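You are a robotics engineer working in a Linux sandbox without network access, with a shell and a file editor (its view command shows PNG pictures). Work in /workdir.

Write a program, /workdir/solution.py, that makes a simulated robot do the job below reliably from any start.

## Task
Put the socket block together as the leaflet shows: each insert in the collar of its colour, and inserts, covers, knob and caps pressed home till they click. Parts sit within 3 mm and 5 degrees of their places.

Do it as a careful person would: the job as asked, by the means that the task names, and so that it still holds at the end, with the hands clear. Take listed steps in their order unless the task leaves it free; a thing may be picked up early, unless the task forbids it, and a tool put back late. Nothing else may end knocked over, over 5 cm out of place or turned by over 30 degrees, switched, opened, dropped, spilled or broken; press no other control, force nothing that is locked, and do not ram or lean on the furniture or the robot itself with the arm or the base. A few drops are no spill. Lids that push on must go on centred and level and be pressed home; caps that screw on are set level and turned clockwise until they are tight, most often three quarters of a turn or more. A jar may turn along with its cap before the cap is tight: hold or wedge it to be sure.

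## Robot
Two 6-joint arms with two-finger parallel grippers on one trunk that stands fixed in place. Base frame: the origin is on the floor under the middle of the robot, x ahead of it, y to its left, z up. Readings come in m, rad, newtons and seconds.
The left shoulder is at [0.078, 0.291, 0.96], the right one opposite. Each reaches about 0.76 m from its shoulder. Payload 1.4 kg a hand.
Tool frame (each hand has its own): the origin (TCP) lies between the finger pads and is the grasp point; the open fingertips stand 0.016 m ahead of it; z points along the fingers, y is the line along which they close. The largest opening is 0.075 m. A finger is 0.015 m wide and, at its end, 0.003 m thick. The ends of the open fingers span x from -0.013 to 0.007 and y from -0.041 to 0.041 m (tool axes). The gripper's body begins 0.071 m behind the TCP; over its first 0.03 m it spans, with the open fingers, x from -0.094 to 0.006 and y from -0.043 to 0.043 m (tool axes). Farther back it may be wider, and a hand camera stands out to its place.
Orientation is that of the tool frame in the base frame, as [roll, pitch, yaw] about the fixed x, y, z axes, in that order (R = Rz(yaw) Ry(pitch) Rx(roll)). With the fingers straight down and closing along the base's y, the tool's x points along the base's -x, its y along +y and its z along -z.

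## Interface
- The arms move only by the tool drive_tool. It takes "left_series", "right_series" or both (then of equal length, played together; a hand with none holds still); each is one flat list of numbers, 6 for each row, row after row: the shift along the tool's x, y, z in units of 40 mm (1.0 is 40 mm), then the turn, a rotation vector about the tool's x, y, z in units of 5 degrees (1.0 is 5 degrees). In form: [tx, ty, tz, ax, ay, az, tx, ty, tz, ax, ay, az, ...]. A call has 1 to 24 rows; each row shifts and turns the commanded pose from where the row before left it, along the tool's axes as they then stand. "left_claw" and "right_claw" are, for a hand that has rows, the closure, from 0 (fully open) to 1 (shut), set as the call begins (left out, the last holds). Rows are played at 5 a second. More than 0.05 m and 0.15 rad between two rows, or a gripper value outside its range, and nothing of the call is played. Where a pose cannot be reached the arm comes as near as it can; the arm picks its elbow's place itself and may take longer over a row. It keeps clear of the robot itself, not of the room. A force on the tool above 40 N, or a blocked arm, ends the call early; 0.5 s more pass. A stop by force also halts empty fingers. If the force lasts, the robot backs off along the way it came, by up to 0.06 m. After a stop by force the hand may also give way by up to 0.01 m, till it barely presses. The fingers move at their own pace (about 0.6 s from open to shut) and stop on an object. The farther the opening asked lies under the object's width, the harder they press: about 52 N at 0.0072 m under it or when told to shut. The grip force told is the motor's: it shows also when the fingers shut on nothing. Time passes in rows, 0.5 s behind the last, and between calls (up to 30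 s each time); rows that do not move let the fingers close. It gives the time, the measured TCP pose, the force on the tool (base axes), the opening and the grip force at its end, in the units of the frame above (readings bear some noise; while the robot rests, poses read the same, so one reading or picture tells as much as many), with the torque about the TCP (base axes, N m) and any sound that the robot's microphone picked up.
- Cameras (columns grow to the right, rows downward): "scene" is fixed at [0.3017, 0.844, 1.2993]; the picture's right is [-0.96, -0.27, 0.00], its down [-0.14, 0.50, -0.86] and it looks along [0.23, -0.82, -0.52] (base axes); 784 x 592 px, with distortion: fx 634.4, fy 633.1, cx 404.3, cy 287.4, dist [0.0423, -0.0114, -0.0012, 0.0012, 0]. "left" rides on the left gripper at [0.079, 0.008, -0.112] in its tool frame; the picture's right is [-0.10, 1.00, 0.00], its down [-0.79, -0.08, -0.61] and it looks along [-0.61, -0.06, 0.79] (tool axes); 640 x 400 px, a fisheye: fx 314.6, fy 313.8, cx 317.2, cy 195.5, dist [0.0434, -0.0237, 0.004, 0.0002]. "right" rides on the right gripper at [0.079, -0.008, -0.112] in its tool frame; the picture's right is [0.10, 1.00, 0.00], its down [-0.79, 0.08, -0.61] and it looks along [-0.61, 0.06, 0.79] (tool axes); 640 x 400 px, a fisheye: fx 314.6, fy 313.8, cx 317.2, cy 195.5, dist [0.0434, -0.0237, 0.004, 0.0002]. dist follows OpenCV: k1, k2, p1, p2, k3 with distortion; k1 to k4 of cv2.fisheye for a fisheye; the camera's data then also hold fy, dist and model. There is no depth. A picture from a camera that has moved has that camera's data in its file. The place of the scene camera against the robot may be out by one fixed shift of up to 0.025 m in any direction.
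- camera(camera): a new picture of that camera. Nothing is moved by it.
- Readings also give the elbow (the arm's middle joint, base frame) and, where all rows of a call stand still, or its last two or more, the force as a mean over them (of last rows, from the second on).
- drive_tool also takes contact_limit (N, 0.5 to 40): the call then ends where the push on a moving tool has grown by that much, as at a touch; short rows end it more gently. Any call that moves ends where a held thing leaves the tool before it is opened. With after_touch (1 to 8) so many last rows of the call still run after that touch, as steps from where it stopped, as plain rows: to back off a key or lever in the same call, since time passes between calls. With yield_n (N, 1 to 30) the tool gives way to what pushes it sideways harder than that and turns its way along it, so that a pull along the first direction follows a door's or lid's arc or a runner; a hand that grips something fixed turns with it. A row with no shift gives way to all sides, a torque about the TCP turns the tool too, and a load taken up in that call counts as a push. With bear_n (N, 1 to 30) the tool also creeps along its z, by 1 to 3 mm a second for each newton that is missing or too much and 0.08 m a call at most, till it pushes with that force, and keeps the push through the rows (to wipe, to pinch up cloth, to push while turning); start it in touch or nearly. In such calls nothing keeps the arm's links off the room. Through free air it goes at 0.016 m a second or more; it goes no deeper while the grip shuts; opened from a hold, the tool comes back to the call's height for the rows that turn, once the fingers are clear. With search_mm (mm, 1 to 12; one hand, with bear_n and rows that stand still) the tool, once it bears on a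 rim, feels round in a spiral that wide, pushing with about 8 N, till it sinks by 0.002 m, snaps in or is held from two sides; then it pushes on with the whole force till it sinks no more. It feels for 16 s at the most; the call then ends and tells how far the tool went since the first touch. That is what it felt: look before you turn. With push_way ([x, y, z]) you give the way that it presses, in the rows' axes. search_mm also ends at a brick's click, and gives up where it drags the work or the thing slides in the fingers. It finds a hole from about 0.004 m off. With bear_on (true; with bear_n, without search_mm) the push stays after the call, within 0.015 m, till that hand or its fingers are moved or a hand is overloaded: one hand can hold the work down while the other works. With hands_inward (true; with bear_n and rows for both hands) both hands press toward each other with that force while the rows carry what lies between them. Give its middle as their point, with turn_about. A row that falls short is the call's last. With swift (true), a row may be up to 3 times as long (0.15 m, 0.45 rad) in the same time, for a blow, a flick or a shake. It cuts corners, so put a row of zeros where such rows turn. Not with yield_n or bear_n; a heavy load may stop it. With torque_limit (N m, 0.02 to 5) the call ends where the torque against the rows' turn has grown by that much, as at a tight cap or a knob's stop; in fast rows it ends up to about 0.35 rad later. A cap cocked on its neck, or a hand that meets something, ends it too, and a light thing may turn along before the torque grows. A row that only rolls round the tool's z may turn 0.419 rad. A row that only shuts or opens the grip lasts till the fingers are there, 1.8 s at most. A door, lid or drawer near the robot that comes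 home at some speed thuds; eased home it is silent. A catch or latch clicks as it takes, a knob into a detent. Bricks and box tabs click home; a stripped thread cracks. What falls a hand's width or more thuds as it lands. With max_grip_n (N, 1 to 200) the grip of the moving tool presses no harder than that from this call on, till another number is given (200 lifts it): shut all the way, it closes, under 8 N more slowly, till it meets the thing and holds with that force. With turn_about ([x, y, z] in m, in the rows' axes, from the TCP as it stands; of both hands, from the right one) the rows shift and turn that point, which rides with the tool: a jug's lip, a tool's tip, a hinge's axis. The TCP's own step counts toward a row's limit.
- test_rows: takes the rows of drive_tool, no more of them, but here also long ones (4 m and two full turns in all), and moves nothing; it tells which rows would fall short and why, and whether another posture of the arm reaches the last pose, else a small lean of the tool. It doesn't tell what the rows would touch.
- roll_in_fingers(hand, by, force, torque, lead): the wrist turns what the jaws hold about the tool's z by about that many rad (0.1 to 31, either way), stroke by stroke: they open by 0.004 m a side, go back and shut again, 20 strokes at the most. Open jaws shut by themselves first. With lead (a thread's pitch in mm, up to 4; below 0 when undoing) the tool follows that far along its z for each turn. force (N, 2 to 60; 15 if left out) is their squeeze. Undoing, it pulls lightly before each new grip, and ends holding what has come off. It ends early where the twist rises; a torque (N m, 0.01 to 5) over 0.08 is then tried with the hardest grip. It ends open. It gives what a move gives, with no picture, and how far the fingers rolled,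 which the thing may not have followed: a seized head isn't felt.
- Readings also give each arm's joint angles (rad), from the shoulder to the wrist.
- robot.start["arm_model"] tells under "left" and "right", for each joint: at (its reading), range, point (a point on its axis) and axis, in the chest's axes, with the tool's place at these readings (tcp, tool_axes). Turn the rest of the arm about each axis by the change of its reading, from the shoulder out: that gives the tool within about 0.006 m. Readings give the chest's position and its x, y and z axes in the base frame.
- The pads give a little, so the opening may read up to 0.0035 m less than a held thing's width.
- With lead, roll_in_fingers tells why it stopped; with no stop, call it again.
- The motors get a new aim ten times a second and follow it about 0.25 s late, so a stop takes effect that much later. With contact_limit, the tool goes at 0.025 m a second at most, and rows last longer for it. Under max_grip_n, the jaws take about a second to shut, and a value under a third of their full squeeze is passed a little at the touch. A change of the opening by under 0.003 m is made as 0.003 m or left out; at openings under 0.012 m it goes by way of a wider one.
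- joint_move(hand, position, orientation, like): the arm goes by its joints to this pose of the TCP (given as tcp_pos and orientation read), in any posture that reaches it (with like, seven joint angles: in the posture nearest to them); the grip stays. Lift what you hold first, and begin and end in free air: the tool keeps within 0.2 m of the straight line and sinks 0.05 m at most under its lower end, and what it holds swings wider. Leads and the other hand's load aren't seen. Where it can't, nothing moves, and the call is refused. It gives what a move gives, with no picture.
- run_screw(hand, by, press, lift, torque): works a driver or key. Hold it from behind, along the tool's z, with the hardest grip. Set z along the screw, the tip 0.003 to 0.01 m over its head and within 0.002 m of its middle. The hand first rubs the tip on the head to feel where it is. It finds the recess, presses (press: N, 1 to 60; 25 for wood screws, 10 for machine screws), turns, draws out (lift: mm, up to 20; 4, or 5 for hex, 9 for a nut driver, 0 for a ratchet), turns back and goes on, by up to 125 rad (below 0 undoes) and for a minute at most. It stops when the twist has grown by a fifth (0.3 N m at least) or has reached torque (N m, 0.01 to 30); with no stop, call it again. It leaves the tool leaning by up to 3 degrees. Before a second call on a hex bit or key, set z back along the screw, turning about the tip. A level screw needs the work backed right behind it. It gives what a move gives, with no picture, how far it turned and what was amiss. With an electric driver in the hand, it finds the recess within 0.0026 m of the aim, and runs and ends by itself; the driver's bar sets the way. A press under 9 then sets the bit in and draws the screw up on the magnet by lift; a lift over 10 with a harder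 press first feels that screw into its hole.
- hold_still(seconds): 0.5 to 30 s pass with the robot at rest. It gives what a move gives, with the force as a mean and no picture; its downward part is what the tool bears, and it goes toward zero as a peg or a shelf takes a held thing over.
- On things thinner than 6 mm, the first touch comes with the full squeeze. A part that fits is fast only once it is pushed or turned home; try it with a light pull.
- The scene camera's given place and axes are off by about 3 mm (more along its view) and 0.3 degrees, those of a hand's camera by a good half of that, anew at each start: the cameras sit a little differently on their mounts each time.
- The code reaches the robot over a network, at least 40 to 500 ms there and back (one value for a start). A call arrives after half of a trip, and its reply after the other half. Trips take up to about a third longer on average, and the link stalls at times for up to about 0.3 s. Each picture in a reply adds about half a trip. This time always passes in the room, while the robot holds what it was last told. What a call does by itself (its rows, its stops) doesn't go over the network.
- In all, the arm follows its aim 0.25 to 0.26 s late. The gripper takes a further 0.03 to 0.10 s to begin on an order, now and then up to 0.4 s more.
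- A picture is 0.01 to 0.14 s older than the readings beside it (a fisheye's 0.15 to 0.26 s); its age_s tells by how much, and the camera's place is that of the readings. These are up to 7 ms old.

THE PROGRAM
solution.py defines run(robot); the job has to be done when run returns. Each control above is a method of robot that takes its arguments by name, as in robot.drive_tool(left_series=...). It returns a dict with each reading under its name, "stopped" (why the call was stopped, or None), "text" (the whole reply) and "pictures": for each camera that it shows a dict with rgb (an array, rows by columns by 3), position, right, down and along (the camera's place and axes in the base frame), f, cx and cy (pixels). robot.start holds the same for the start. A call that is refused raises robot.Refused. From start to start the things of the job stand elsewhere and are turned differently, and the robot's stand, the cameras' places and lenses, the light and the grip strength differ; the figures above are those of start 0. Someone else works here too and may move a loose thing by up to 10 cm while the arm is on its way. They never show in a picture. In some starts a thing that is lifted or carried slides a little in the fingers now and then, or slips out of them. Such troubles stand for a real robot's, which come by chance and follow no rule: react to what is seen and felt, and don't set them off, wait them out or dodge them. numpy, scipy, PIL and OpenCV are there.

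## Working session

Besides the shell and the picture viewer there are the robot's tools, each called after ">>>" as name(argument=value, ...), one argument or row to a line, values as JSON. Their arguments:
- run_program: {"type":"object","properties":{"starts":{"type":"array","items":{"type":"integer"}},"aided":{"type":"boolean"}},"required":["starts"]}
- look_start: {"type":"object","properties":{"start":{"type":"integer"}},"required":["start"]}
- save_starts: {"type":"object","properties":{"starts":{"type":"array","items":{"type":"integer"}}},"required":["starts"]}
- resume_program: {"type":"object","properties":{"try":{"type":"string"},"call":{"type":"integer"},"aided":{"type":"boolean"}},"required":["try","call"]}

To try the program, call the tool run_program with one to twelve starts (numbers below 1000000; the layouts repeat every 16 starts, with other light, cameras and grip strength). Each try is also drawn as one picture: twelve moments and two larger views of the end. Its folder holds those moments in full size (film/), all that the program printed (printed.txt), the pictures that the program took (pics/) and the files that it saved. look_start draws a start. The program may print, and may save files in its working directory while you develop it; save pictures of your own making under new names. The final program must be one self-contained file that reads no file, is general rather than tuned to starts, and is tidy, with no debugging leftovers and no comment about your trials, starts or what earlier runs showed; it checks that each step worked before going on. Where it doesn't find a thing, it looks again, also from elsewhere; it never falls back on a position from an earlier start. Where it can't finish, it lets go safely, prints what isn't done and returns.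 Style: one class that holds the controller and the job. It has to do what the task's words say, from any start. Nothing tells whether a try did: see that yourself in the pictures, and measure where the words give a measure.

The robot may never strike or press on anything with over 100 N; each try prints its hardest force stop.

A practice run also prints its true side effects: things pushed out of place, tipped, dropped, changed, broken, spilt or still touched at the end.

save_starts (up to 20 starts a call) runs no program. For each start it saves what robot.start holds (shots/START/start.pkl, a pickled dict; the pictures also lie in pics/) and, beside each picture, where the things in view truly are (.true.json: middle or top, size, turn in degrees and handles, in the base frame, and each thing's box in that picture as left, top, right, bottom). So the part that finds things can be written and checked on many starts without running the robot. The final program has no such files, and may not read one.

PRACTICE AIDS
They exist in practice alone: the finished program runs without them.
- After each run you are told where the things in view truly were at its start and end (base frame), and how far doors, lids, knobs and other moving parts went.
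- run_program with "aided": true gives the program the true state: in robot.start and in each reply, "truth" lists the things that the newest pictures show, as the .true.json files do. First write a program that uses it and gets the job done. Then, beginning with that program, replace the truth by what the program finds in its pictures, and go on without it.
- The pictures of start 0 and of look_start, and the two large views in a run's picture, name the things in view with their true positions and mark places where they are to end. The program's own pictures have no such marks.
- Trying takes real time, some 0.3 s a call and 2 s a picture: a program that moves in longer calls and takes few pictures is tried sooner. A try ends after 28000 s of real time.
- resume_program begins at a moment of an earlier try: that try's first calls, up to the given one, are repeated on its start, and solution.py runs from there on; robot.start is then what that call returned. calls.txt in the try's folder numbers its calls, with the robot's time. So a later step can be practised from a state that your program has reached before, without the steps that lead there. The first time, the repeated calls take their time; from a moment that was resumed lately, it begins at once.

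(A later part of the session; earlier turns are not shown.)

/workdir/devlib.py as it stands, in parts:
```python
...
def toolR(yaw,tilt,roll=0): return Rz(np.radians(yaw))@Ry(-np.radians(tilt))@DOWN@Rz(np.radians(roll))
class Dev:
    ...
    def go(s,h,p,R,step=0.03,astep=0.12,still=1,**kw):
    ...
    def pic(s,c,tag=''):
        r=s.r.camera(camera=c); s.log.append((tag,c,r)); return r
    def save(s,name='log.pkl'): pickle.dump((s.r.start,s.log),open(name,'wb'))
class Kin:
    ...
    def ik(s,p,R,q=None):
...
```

>>> run_program(
  starts=[4],
  aided=true,
)

```text
start 4: the program ran to its end; ended at 34 s after 22 calls; force stops 0; side effects: none; picture: runs/003_start4/film.png
truly, at the start (base frame, m): wall box middle [0.484, 0.095, 0.777], turned -90.0 degrees; cover frame middle [0.422, 0.318, 0.765], turned 0.0 degrees; switch insert middle [0.391, 0.405, 0.761], turned 64.0 degrees; socket insert middle [0.306, -0.187, 0.76], turned 164.0 degrees; timer insert middle [0.257, 0.29, 0.77], turned 12.0 degrees; switch cover middle [0.334, 0.117, 0.76], turned -117.0 degrees; socket cover middle [0.382, 0.215, 0.762], turned -115.0 degrees; timer cover middle [0.259, 0.008, 0.761], turned -70.0 degrees; timer knob middle [0.442, -0.166, 0.748], turned 118.0 degrees; blanking cap middle [0.234, -0.063, 0.751], turned 169.0 degrees; blanking cap middle [0.37, -0.026, 0.763], turned -67.0 degrees; brown parts board middle [0.41, 0.11, 0.751], turned -90.0 degrees; tart middle [0.516, 0.533, 0.754], turned 147.0 degrees
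truly, at the end (base frame, m): wall box middle [0.484, 0.095, 0.777], turned -90.0 degrees; cover frame middle [0.422, 0.318, 0.765], turned 0.0 degrees; switch insert middle [0.391, 0.405, 0.761], turned 64.0 degrees; socket insert middle [0.306, -0.187, 0.76], turned 164.0 degrees; timer insert middle [0.257, 0.29, 0.77], turned 12.0 degrees; switch cover middle [0.334, 0.117, 0.76], turned -117.0 degrees; socket cover middle [0.382, 0.215, 0.762], turned -115.0 degrees; timer cover middle [0.259, 0.008, 0.761], turned -70.0 degrees; timer knob middle [0.442, -0.166, 0.748], turned 118.0 degrees; blanking cap middle [0.234, -0.063, 0.751], turned 169.0 degrees; blanking cap middle [0.37, -0.026, 0.763], turned -67.0 degrees; brown parts board middle [0.41, 0.11, 0.751], turned -90.0 degrees; socket block leaflet middle [0.787, 0.02, 0.873], turned -94.0 degrees; tart middle [0.516, 0.533, 0.754], turned 147.0 degrees; tart middle [0.6, 0.532, 0.754], turned -99.0 degrees; baking tray middle [0.6, 0.574, 0.744], turned 90.0 degrees
right t 2.9 err mm [-0.4 -0.5  0.5] deg [-0.3  0.4  0.1] F [-0.1, 0.5, -1.1] None []
left t 5.7 err mm [-0.9  0.8  6.6] deg [-0.7 -0.4  0. ] F [0.0, 0.9, 0.9] None []
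left t 8.0 err mm [-2.6 -1.4  6.8] deg [-0.2 -0.5  0.1] F [-1.8, 0.4, 0.4] None []
left t 10.2 err mm [-0.2  1.1  8.3] deg [-0.3 -0.7 -0.1] F [-4.0, 3.0, 0.5] None []
left t 11.9 err mm [-22.1  -2.9 -28.6] deg [-0.7 -1.6 -0.1] F [-4.9, 2.0, 0.5] None []
left t 14.4 err mm [-20.2  -0.7 -48.1] deg [-0.1  0.5  0. ] F [2.7, -0.9, 0.1] None []
left t 17.3 err mm [-18.4   1.8 -46.3] deg [ 0.4  0.6 -0.5] F [1.5, -0.1, -0.7] None []
left t 20.1 err mm [-21.6   1.9 -42. ] deg [ 0.1 -0.1 -0. ] F [-2.1, -0.9, -0.9] None []
right t 23.0 err mm [ 1.3 -0.4  4.2] deg [ 0.6 -0.3  0. ] F [-2.6, -1.2, -0.5] None []
right t 25.2 err mm [-1.9  2.6  7.1] deg [ 0.6 -0.3  0.3] F [-4.4, -0.6, 0.7] None []
right t 27.1 err mm [-0.5  1.3  8.8] deg [ 0.3 -0.8  0.3] F [-2.1, -1.4, 0.6] None []
right t 28.9 err mm [-16.4   4.2 -24.2] deg [ 1.  -2.2  0.3] F [-3.9, -1.8, 0.2] None []
right t 30.8 err mm [-18.2  -1.4 -70.4] deg [-0.8  2.6 -0.4] F [8.5, 2.2, -1.3] None []
right t 33.6 err mm [-12.7  -1.1 -47.7] deg [-0.2  0.5  0.1] F [1.8, 1.2, -0.9] None []
```

```bash
cd /workdir; python3 -c "
import cv2,glob,numpy as np
fs=sorted(glob.glob('runs/003_start4/pics/*.png'))[3:]; print(fs)
ims=[cv2.imread(f)[::-1,::-1][140:,100:540] for f in fs]
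ims=[cv2.resize(cv2.convertScaleAbs(i,alpha=1.8),None,fx=1.8,fy=1.8,interpolation=cv2.INTER_CUBIC) for i in ims]
cv2.imwrite('v/a.png', np.vstack([np.hstack([ims[3],ims[6]]),np.hstack([ims[0],ims[5]])]))
"
```

```text
['runs/003_start4/pics/005_left.png', 'runs/003_start4/pics/007_left.png', 'runs/003_start4/pics/010_left.png', 'runs/003_start4/pics/012_left.png', 'runs/003_start4/pics/019_right.png', 'runs/003_start4/pics/021_right.png', 'runs/003_start4/pics/024_right.png', 'runs/003_start4/pics/026_right.png']
```

View /workdir/v/a.png

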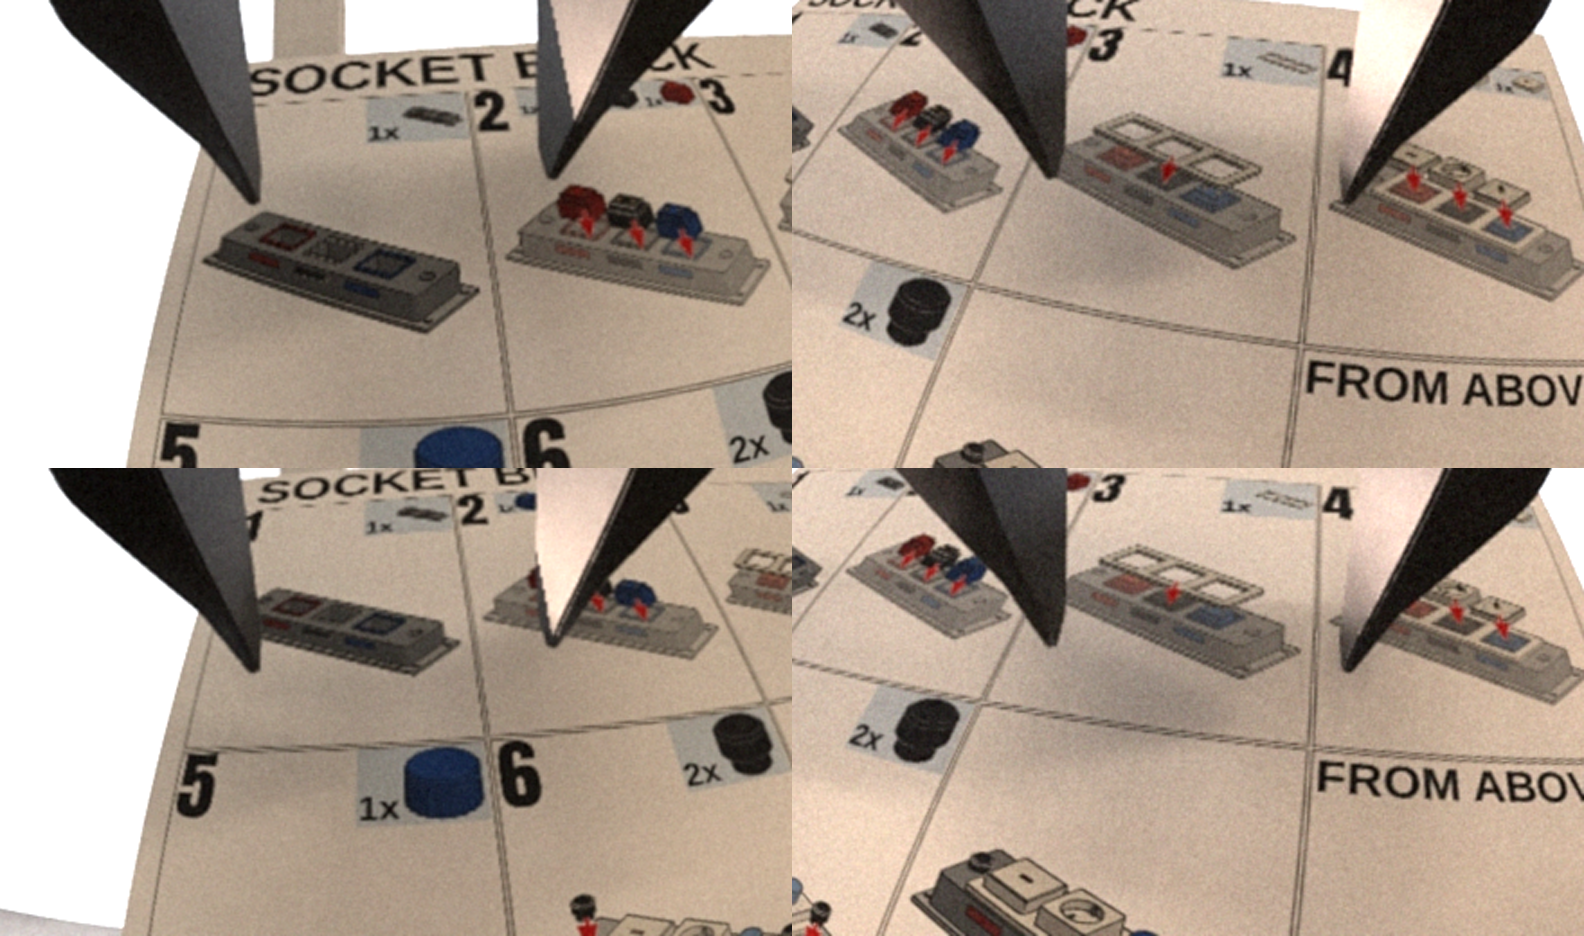

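```bash
cd /workdir; cat >> devlib.py <<'E'
def lookpose(target,yaw,tilt,dist=0.19,up=12):
    """TCP pose so that the target is seen `up` degrees above the optical axis at dist."""
    R=toolR(yaw,tilt); a=np.radians(37.7-up)
    return np.array(target)-R@(np.array([0.079,0,-0.112])+dist*np.array([-np.sin(a),0,np.cos(a)])),R
E
cat devlib.py > solution.py; cat >> solution.py <<'E'
def run(robot):
    d=Dev(robot)
    K={h:Kin(robot.start,h) for h in('left','right')}
    def look(h,t,yaw,tilt,tag,dist=0.19,up=14):
        p,R=lookpose(t,yaw,tilt,dist,up)
        q,e=K[h].ik(p,R)
        if e>1e-3 or q[2]<0.3: print('unreach',tag,yaw,tilt); return
        d.go(h,p,R,step=0.045,astep=0.14); d.pic(h,tag)
    d.go('left',[0.35,0.35,0.98],toolR(0,0))
    d.go('right',[0.5,-0.16,0.96],toolR(0,50))
    for p in ([0.70,-0.13,0.82],[0.705,-0.035,0.83]):
        d.go('right',p,toolR(0,60)); d.pic('right','leaf')
    d.go('right',[0.5,-0.16,0.92],toolR(0,40))
    for yaw in (-40,0,50,100):
        look('right',[0.442,-0.166,0.748],yaw,0,'knob')
    for yaw in (100,50,0,-50):
        look('right',[0.306,-0.187,0.76],yaw,0,'socins',0.21)
    for yaw in (0,60,120):
        look('right',[0.234,-0.063,0.751],yaw,0,'capdown')
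    for yaw in (100,30):
        look('right',[0.37,-0.026,0.763],yaw,0,'cap')
    for yaw in (30,100):
        look('right',[0.259,0.008,0.761],yaw,0,'timcov')
    d.go('right',[0.3,-0.3,0.98],toolR(0,0))
    d.go('left',[0.6,0.2,0.92],toolR(0,50))
    d.go('left',[0.71,0.17,0.82],toolR(0,60)); d.pic('left','leaf')
    d.go('left',[0.6,0.2,0.92],toolR(0,50))
    for yaw in (0,-60,-110):
        look('left',[0.484,0.095,0.80],yaw,10,'box',0.24)
    for yaw in (-110,-60,0):
        look('left',[0.334,0.117,0.76],yaw,0,'swicov')
    for yaw in (0,-60,-110):
        look('left',[0.382,0.215,0.762],yaw,0,'soccov')
    for yaw in (-90,0,60):
        look('left',[0.422,0.318,0.765],yaw,0,'frame',0.22)
    for yaw in (90,30,-30):
        look('left',[0.391,0.405,0.77],yaw,0,'swiins',0.2)
    d.save()
E
```

```text
(no output)
```

>>> run_program(
  starts=[4],
  aided=true,
)

```text
start 4: the program ran to its end; ended at 105 s after 72 calls; force stops 0; side effects: none; picture: runs/004_start4/film.png
truly, at the start (base frame, m): wall box middle [0.484, 0.095, 0.777], turned -90.0 degrees; cover frame middle [0.422, 0.318, 0.765], turned 0.0 degrees; switch insert middle [0.391, 0.405, 0.761], turned 64.0 degrees; socket insert middle [0.306, -0.187, 0.76], turned 164.0 degrees; timer insert middle [0.257, 0.29, 0.77], turned 12.0 degrees; switch cover middle [0.334, 0.117, 0.76], turned -117.0 degrees; socket cover middle [0.382, 0.215, 0.762], turned -115.0 degrees; timer cover middle [0.259, 0.008, 0.761], turned -70.0 degrees; timer knob middle [0.442, -0.166, 0.748], turned 118.0 degrees; blanking cap middle [0.234, -0.063, 0.751], turned 169.0 degrees; blanking cap middle [0.37, -0.026, 0.763], turned -67.0 degrees; brown parts board middle [0.41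, 0.11, 0.751], turned -90.0 degrees; tart middle [0.516, 0.533, 0.754], turned 147.0 degrees
truly, at the end (base frame, m): wall box middle [0.484, 0.095, 0.777], turned -90.0 degrees; cover frame middle [0.422, 0.318, 0.765], turned 0.0 degrees; switch insert middle [0.391, 0.405, 0.761], turned 64.0 degrees; socket insert middle [0.306, -0.187, 0.76], turned 164.0 degrees; timer insert middle [0.257, 0.29, 0.77], turned 12.0 degrees; switch cover middle [0.334, 0.117, 0.76], turned -117.0 degrees; socket cover middle [0.382, 0.215, 0.762], turned -115.0 degrees; timer cover middle [0.259, 0.008, 0.761], turned -70.0 degrees; timer knob middle [0.442, -0.166, 0.748], turned 118.0 degrees; blanking cap middle [0.234, -0.063, 0.751], turned 169.0 degrees; blanking cap middle [0.37, -0.026, 0.763], turned -67.0 degrees; tart middle [0.516, 0.533, 0.754], turned 147.0 degrees; tart middle [0.516, 0.616, 0.754], turned 90.0 degrees; tart middle [0.6, 0.532, 0.754], turned -99.0 degrees; baking tray middle [0.6, 0.574, 0.744], turned 90.0 degrees; brown parts board middle [0.41, 0.11, 0.751], turned -90.0 degrees
] F [1.4, -0.5, 0.7] None []
right t 27.9 err mm [-1.   1.   0.6] deg [ 0.3 -0.1  0.5] F [-0.9, 0.0, 0.0] None []
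right t 30.6 err mm [ 0.4  1.1 -1.1] deg [0.1 0.  0.6] F [1.3, 0.8, -0.5] None []
right t 33.4 err mm [-0.9  0.3 -1.5] deg [-0.1  0.7  0.4] F [1.2, 1.3, 0.4] None []
right t 36.1 err mm [ 0.5 -0.8  1.5] deg [ 0.2  0.1 -0.2] F [-0.8, -1.6, 0.7] None []
right t 39.1 err mm [ 1.2 -1.   1.2] deg [ 0.2 -0.2 -0.3] F [0.0, 1.0, 0.1] None []
right t 41.4 err mm [ 2.  -1.5 -2.5] deg [ -0.5   0.2 -21.1] F [1.3, 1.7, -1.6] None []
right t 43.6 err mm [  5.7 -51.2   1.9] deg [  0.3  -0.3 -20.2] F [-2.2, -1.9, 0.1] None []
right t 46.7 err mm [  4.5 -50.3   0.3] deg [ -0.1   0.1 -19.9] F [0.5, 1.5, 0.3] None []
right t 48.7 err mm [ 23.6 -18.   -2.6] deg [ -0.6   0.5 -20.2] F [1.9, 1.8, -0.9] None []
right t 51.9 err mm [ 24.8 -14.5  -0.8] deg [ -0.3   0.1 -20.9] F [0.1, 0.9, 0.4] None []
right t 56.2 err mm [-89.4  -9.   -4. ] deg [ -0.3   0.6 -20.3] F [0.8, 0.1, -1.0] None []
left t 59.2 err mm [-3.1  2.4  2.6] deg [-0.1  0.2 -0.1] F [-3.6, 1.2, -0.8] None []
left t 61.3 err mm [-0.5  0.8  5.2] deg [-0.5 -0.1  0.1] F [-3.4, 1.3, 1.2] None []
left t 63.9 err mm [ 2.7 -1.8 -3.2] deg [ 0.2 -0.2 -0.2] F [1.7, -1.5, 0.1] None []
left t 65.9 err mm [0.  3.2 3.2] deg [ 0.1 -0.3 -0.3] F [-3.6, 2.9, -1.7] None []
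left t 68.8 err mm [ 0.4 -0.9  2.5] deg [-0.1 -0.8  0.1] F [-2.0, 1.1, 0.1] None []
left t 71.6 err mm [-1.  -0.2  3.8] deg [ 0.  -0.2  0.2] F [-4.9, 0.9, -0.7] None []
left t 73.9 err mm [-0.1 -0.9 -2.2] deg [-0.   0.6 -0.3] F [1.5, -1.7, -0.3] None []
left t 76.7 err mm [-0.5 -1.4  2. ] deg [-0.3 -0.4 -0.6] F [0.2, 0.5, 0.0] None []
left t 79.6 err mm [-0.3 -0.4 -2.4] deg [ 0.3  0.4 -0.6] F [1.3, -0.6, -1.2] None []
left t 81.6 err mm [1.9 0.  4.1] deg [ 0.2 -1.  -0.1] F [-1.4, 0.3, -0.2] None []
left t 84.5 err mm [-0.7  1.3 -3.6] deg [0.1 0.4 0.7] F [1.6, 0.4, 0.1] None []
left t 87.3 err mm [-0.9  2.2 -2.6] deg [0.1 0.4 0.7] F [2.1, -0.4, -0.6] None []
left t 89.2 err mm [-2.9  0.5  3. ] deg [ 0.2 -0.2 -0.2] F [-2.7, 0.7, -0.4] None []
left t 93.0 err mm [ 0.7 -1.5  2.3] deg [ 0.2 -0.4 -0.5] F [-0.7, 0.3, 0.5] None []
left t 96.0 err mm [-0.7 -1.4 -3.6] deg [ 0.   0.6 -0.6] F [2.1, 0.6, -0.3] None []
left t 98.1 err mm [-0.1 -1.7 -1.9] deg [-0.1  0.6 -0.4] F [2.6, 0.9, 0.1] None []
left t 101.1 err mm [-1.1  1.   1.7] deg [ 0.1 -0.2  0.4] F [-2.5, -0.8, 0.9] None []
left t 104.0 err mm [-1.2  0.7 -2.5] deg [-0.2  0.6  0.6] F [1.1, 0.6, -0.9] None []
```

```bash
cd /workdir; head -12 runs/004_start4/printed.txt | cut -c1-110; cat >> devlib.py <<'E'
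def proj(pic,P):
    Rc=np.array([pic['right'],pic['down'],pic['along']]); X=(np.atleast_2d(P)-pic['position'])@Rc.T
    r=np.hypot(X[:,0],X[:,1])+1e-12; th=np.arctan2(r,X[:,2]); k=pic['dist']
    td=th*(1+k[0]*th**2+k[1]*th**4+k[2]*th**6+k[3]*th**8)
    return np.c_[pic['f']*td*X[:,0]/r+pic['cx'],pic['fy']*td*X[:,1]/r+pic['cy']]
def sheet(ims,n):
    ims=list(ims)
    while len(ims)%n: ims.append(np.zeros_like(ims[0]))
    return np.vstack([np.hstack(ims[i:i+n]) for i in range(0,len(ims),n)])
E
python3 - <<'E'
from devlib import *
st,log=pickle.load(open('runs/004_start4/log.pkl','rb'))
print([(i,l[0]) for i,l in enumerate(log)])
ims=[cv2.resize(cv2.convertScaleAbs(np.ascontiguousarray(r['pictures'][c]['rgb'][::-1,::-1,::-1][190:,120:520]),alpha=1.7),None,fx=2,fy=2,interpolation=cv2.INTER_CUBIC) for t,c,r in log if t=='leaf']
cv2.imwrite('v/a.png',sheet(ims,2))
E
```

```text
left t 1.7 err mm [ 1.  -0.1  1.2] deg [ 0.3 -0.3 -0. ] F [-0.8, -0.4, -0.1] None []
right t 4.7 err mm [-0.3  1.2 -0.3] deg [0.1 0.3 0. ] F [0.9, 0.3, 1.0] None []
right t 7.4 err mm [-0.9  5.1  9.5] deg [ 0.4 -0.7  0.1] F [-5.1, -0.6, 1.1] None []
right t 9.6 err mm [-0.3  0.7  4.8] deg [ 0.2 -0.1  0.4] F [-6.7, -3.4, 1.4] None []
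right t 12.7 err mm [ 1.1  3.6 -3.5] deg [-0.2  0.   0.1] F [0.8, 0.2, -1.9] None []
right t 15.1 err mm [-1.5  0.3  1. ] deg [-0.3 -0.4  0.6] F [-2.8, -0.5, 0.1] None []
right t 17.4 err mm [ 0.9 -0.3  1.7] deg [ 0.  -0.5 -0.6] F [-2.2, -1.0, -0.3] None []
right t 20.2 err mm [-0.2 -1.9 -2.8] deg [-0.3  0.5 -0.7] F [0.5, 0.4, -0.7] None []
right t 22.9 err mm [-1.2 -1.4 -4.9] deg [-0.2  0.6 -0.7] F [1.8, 0.0, -1.2] None []
right t 25.1 err mm [1.  0.1 0.5] deg [-0.1  0.5 -0.3] F [1.4, -0.5, 0.7] None []
right t 27.9 err mm [-1.   1.   0.6] deg [ 0.3 -0.1  0.5] F [-0.9, 0.0, 0.0] None []
right t 30.6 err mm [ 0.4  1.1 -1.1] deg [0.1 0.  0.6] F [1.3, 0.8, -0.5] None []
[(0, 'leaf'), (1, 'leaf'), (2, 'knob'), (3, 'knob'), (4, 'knob'), (5, 'knob'), (6, 'socins'), (7, 'socins'), (8, 'socins'), (9, 'socins'), (10, 'capdown'), (11, 'capdown'), (12, 'capdown'), (13, 'cap'), (14, 'cap'), (15, 'timcov'), (16, 'timcov'), (17, 'leaf'), (18, 'box'), (19, 'box'), (20, 'box'), (21, 'swicov'), (22, 'swicov'), (23, 'swicov'), (24, 'soccov'), (25, 'soccov'), (26, 'soccov'), (27, 'frame'), (28, 'frame'), (29, 'frame'), (30, 'swiins'), (31, 'swiins'), (32, 'swiins')]
```

View /workdir/v/a.png

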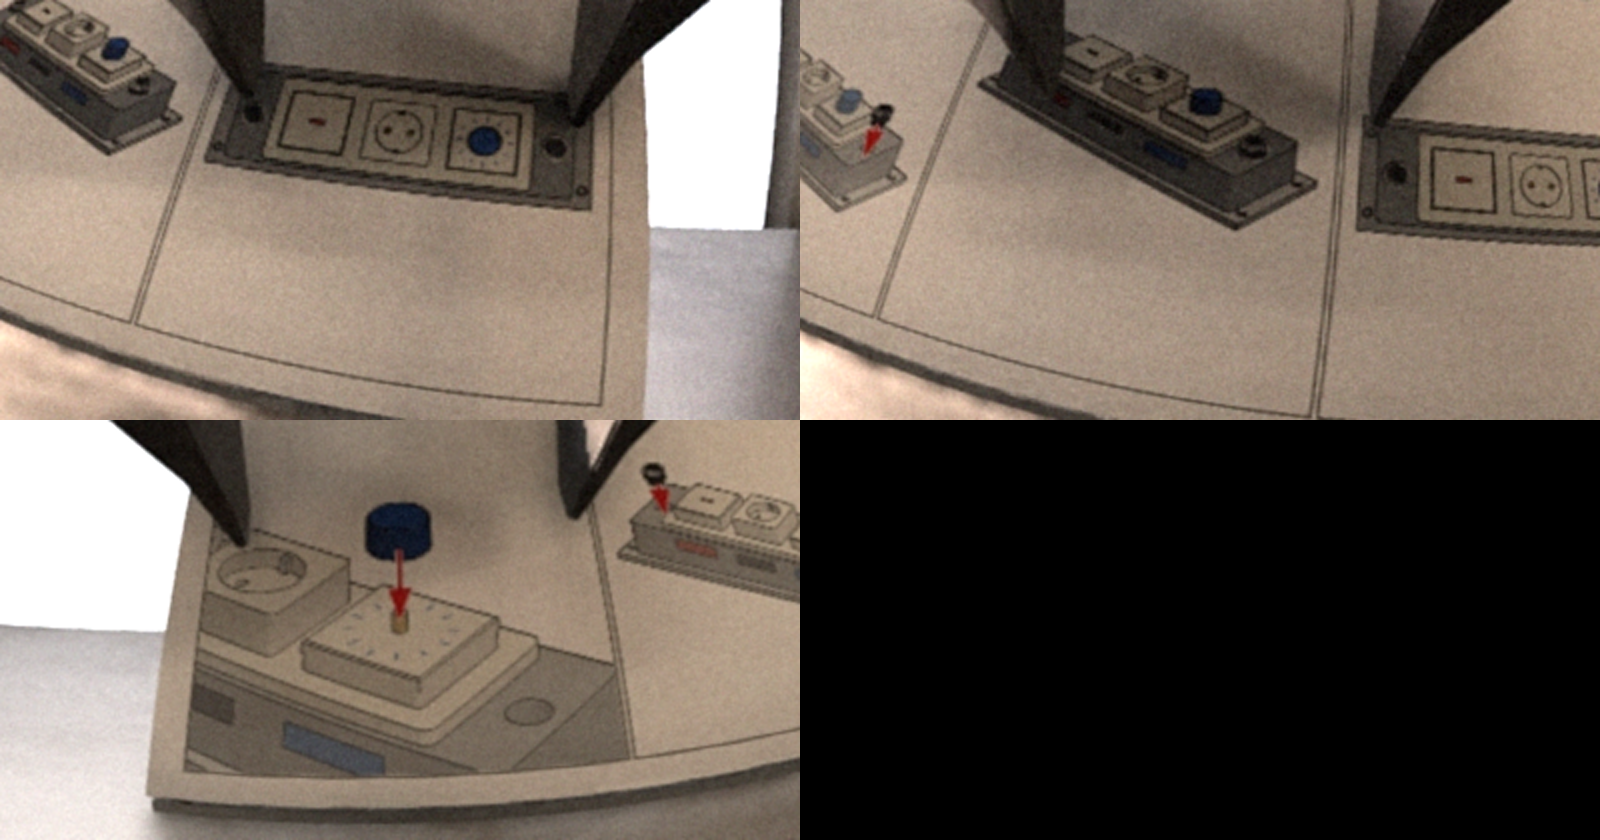

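```bash
cd /workdir; python3 - <<'E'
from devlib import *
st,log=pickle.load(open('runs/004_start4/log.pkl','rb'))
T={'knob':[0.442,-0.166,0.748],'socins':[0.306,-0.187,0.76],'capdown':[0.234,-0.063,0.751],'cap':[0.37,-0.026,0.763],'timcov':[0.259,0.008,0.761],'swicov':[0.334,0.117,0.76],'soccov':[0.382,0.215,0.762],'swiins':[0.391,0.405,0.77]}
ims=[]
for t,c,r in log:
    if t not in T: continue
    p=r['pictures'][c]; u=proj(p,T[t])[0]
    w=100 if t in('knob','cap','capdown') else 170
    im=cv2.getRectSubPix(np.ascontiguousarray(p['rgb'][:,:,::-1]),(w,w),tuple(u))[::-1,::-1]
    im=(255*(im/255.)**0.6).astype(np.uint8)
    ims.append(cv2.resize(im,(260,260),interpolation=cv2.INTER_CUBIC))
cv2.imwrite('v/a.png',sheet(ims,6))
ims=[(255*(r['pictures'][c]['rgb'][::-1,::-1,::-1]/255.)**0.7).astype(np.uint8) for t,c,r in log if t in('box','frame')]
cv2.imwrite('v/b.png',sheet(ims,2))
E
```

```text
(no output)
```

View /workdir/v/a.png

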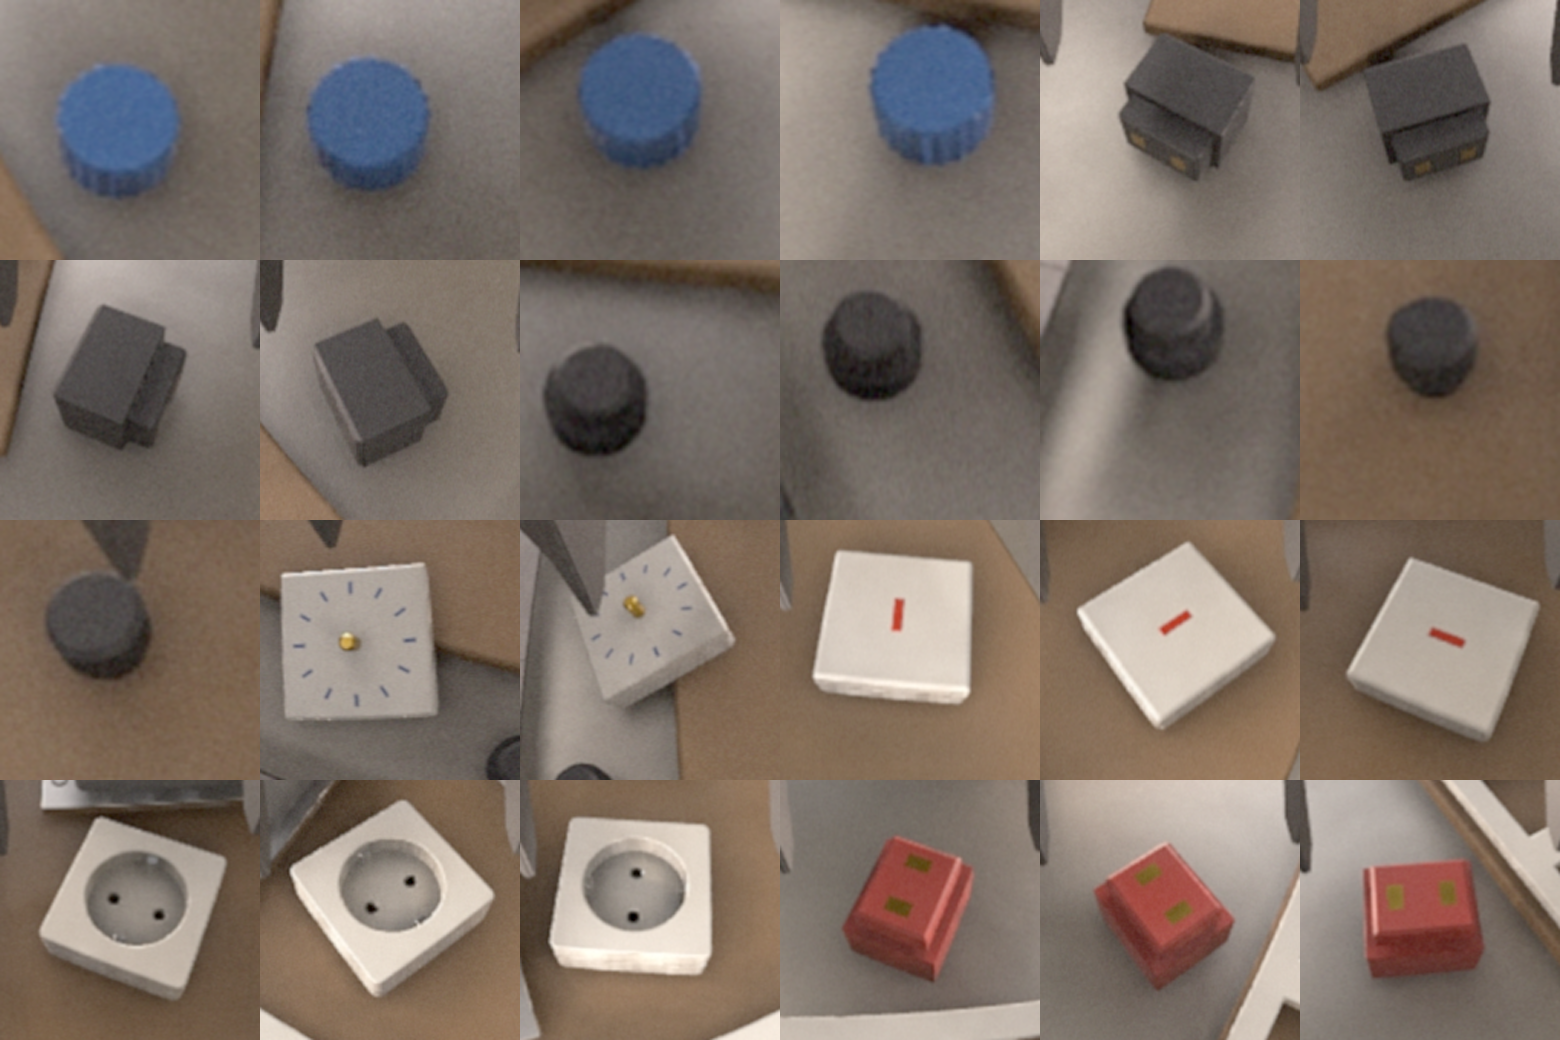

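View /workdir/v/b.png

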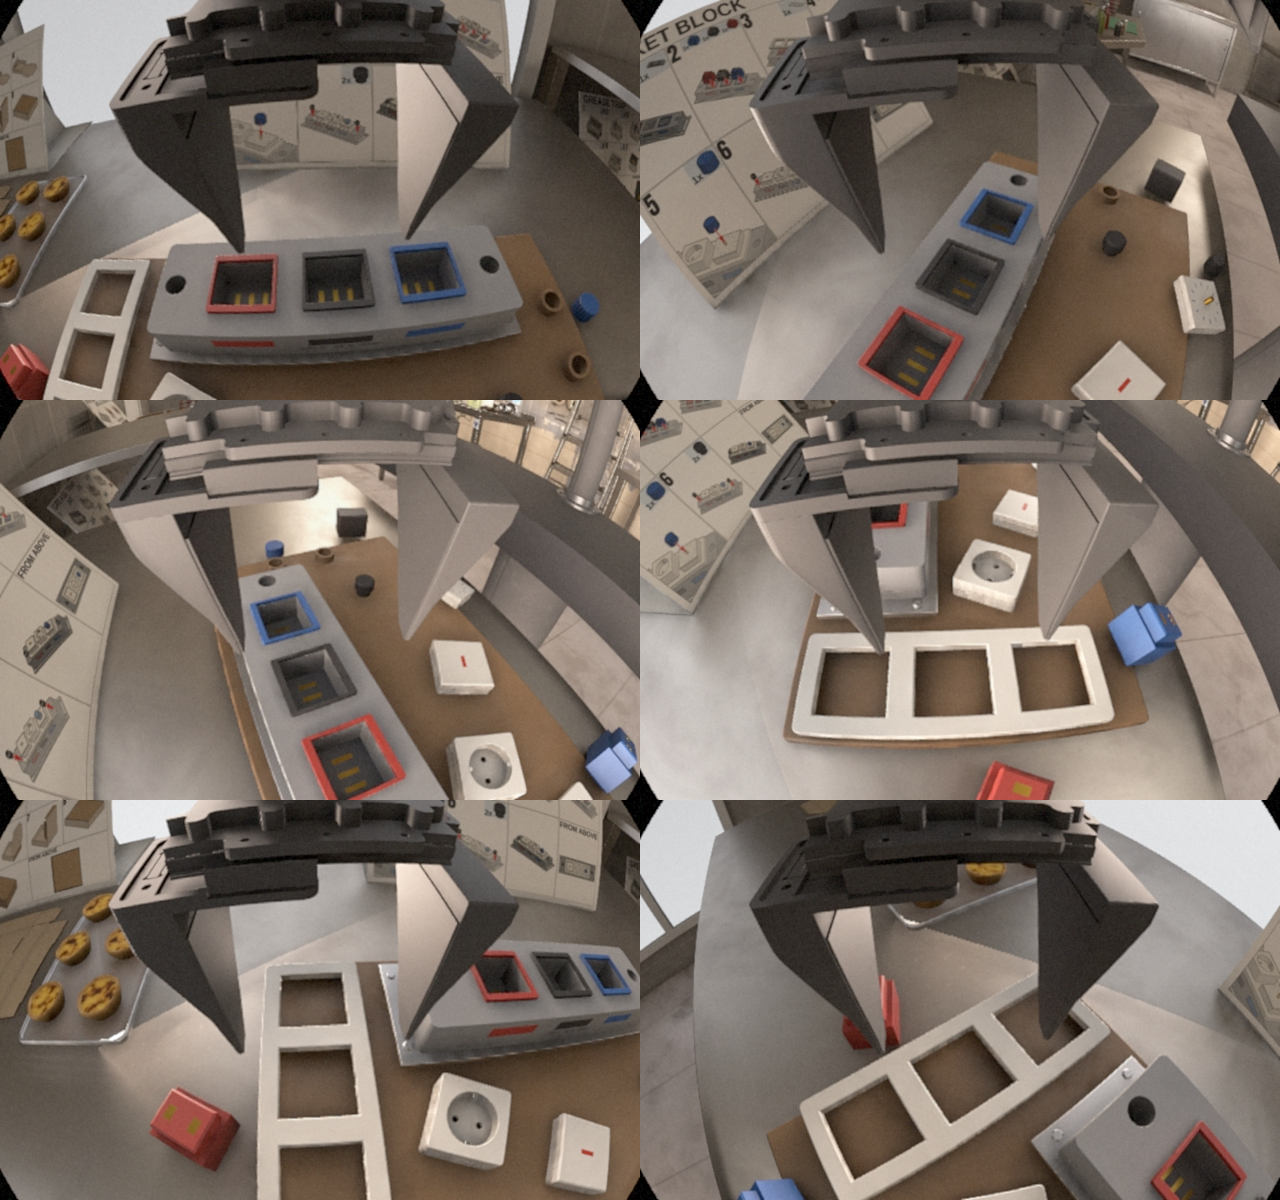

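```bash
cd /workdir; python3 - <<'E'
from devlib import *
st,log=pickle.load(open('runs/004_start4/log.pkl','rb'))
st,log2=pickle.load(open('runs/002_start4/log.pkl','rb'))
def rect(p,z,xs,ys,res=0.00025):
    X,Y=np.meshgrid(np.arange(xs[1],xs[0],-res),np.arange(ys[1],ys[0],-res),indexing='ij')
    u=proj(p,np.c_[X.ravel(),Y.ravel(),np.full(X.size,z)]).reshape(*X.shape,2).astype(np.float32)
    im=cv2.remap(np.ascontiguousarray(p['rgb'][:,:,::-1]),u,None,cv2.INTER_CUBIC)
    return (255*(im/255.)**0.6).astype(np.uint8)
a=rect(log[18][2]['pictures']['left'],0.803,(0.39,0.545),(-0.09,0.28))
b=rect(log2[3][2]['pictures']['left'],0.803,(0.43,0.545),(-0.09,0.28))
cv2.imwrite('v/a.png',np.vstack([a,b]))
E
```

```text
(no output)
```

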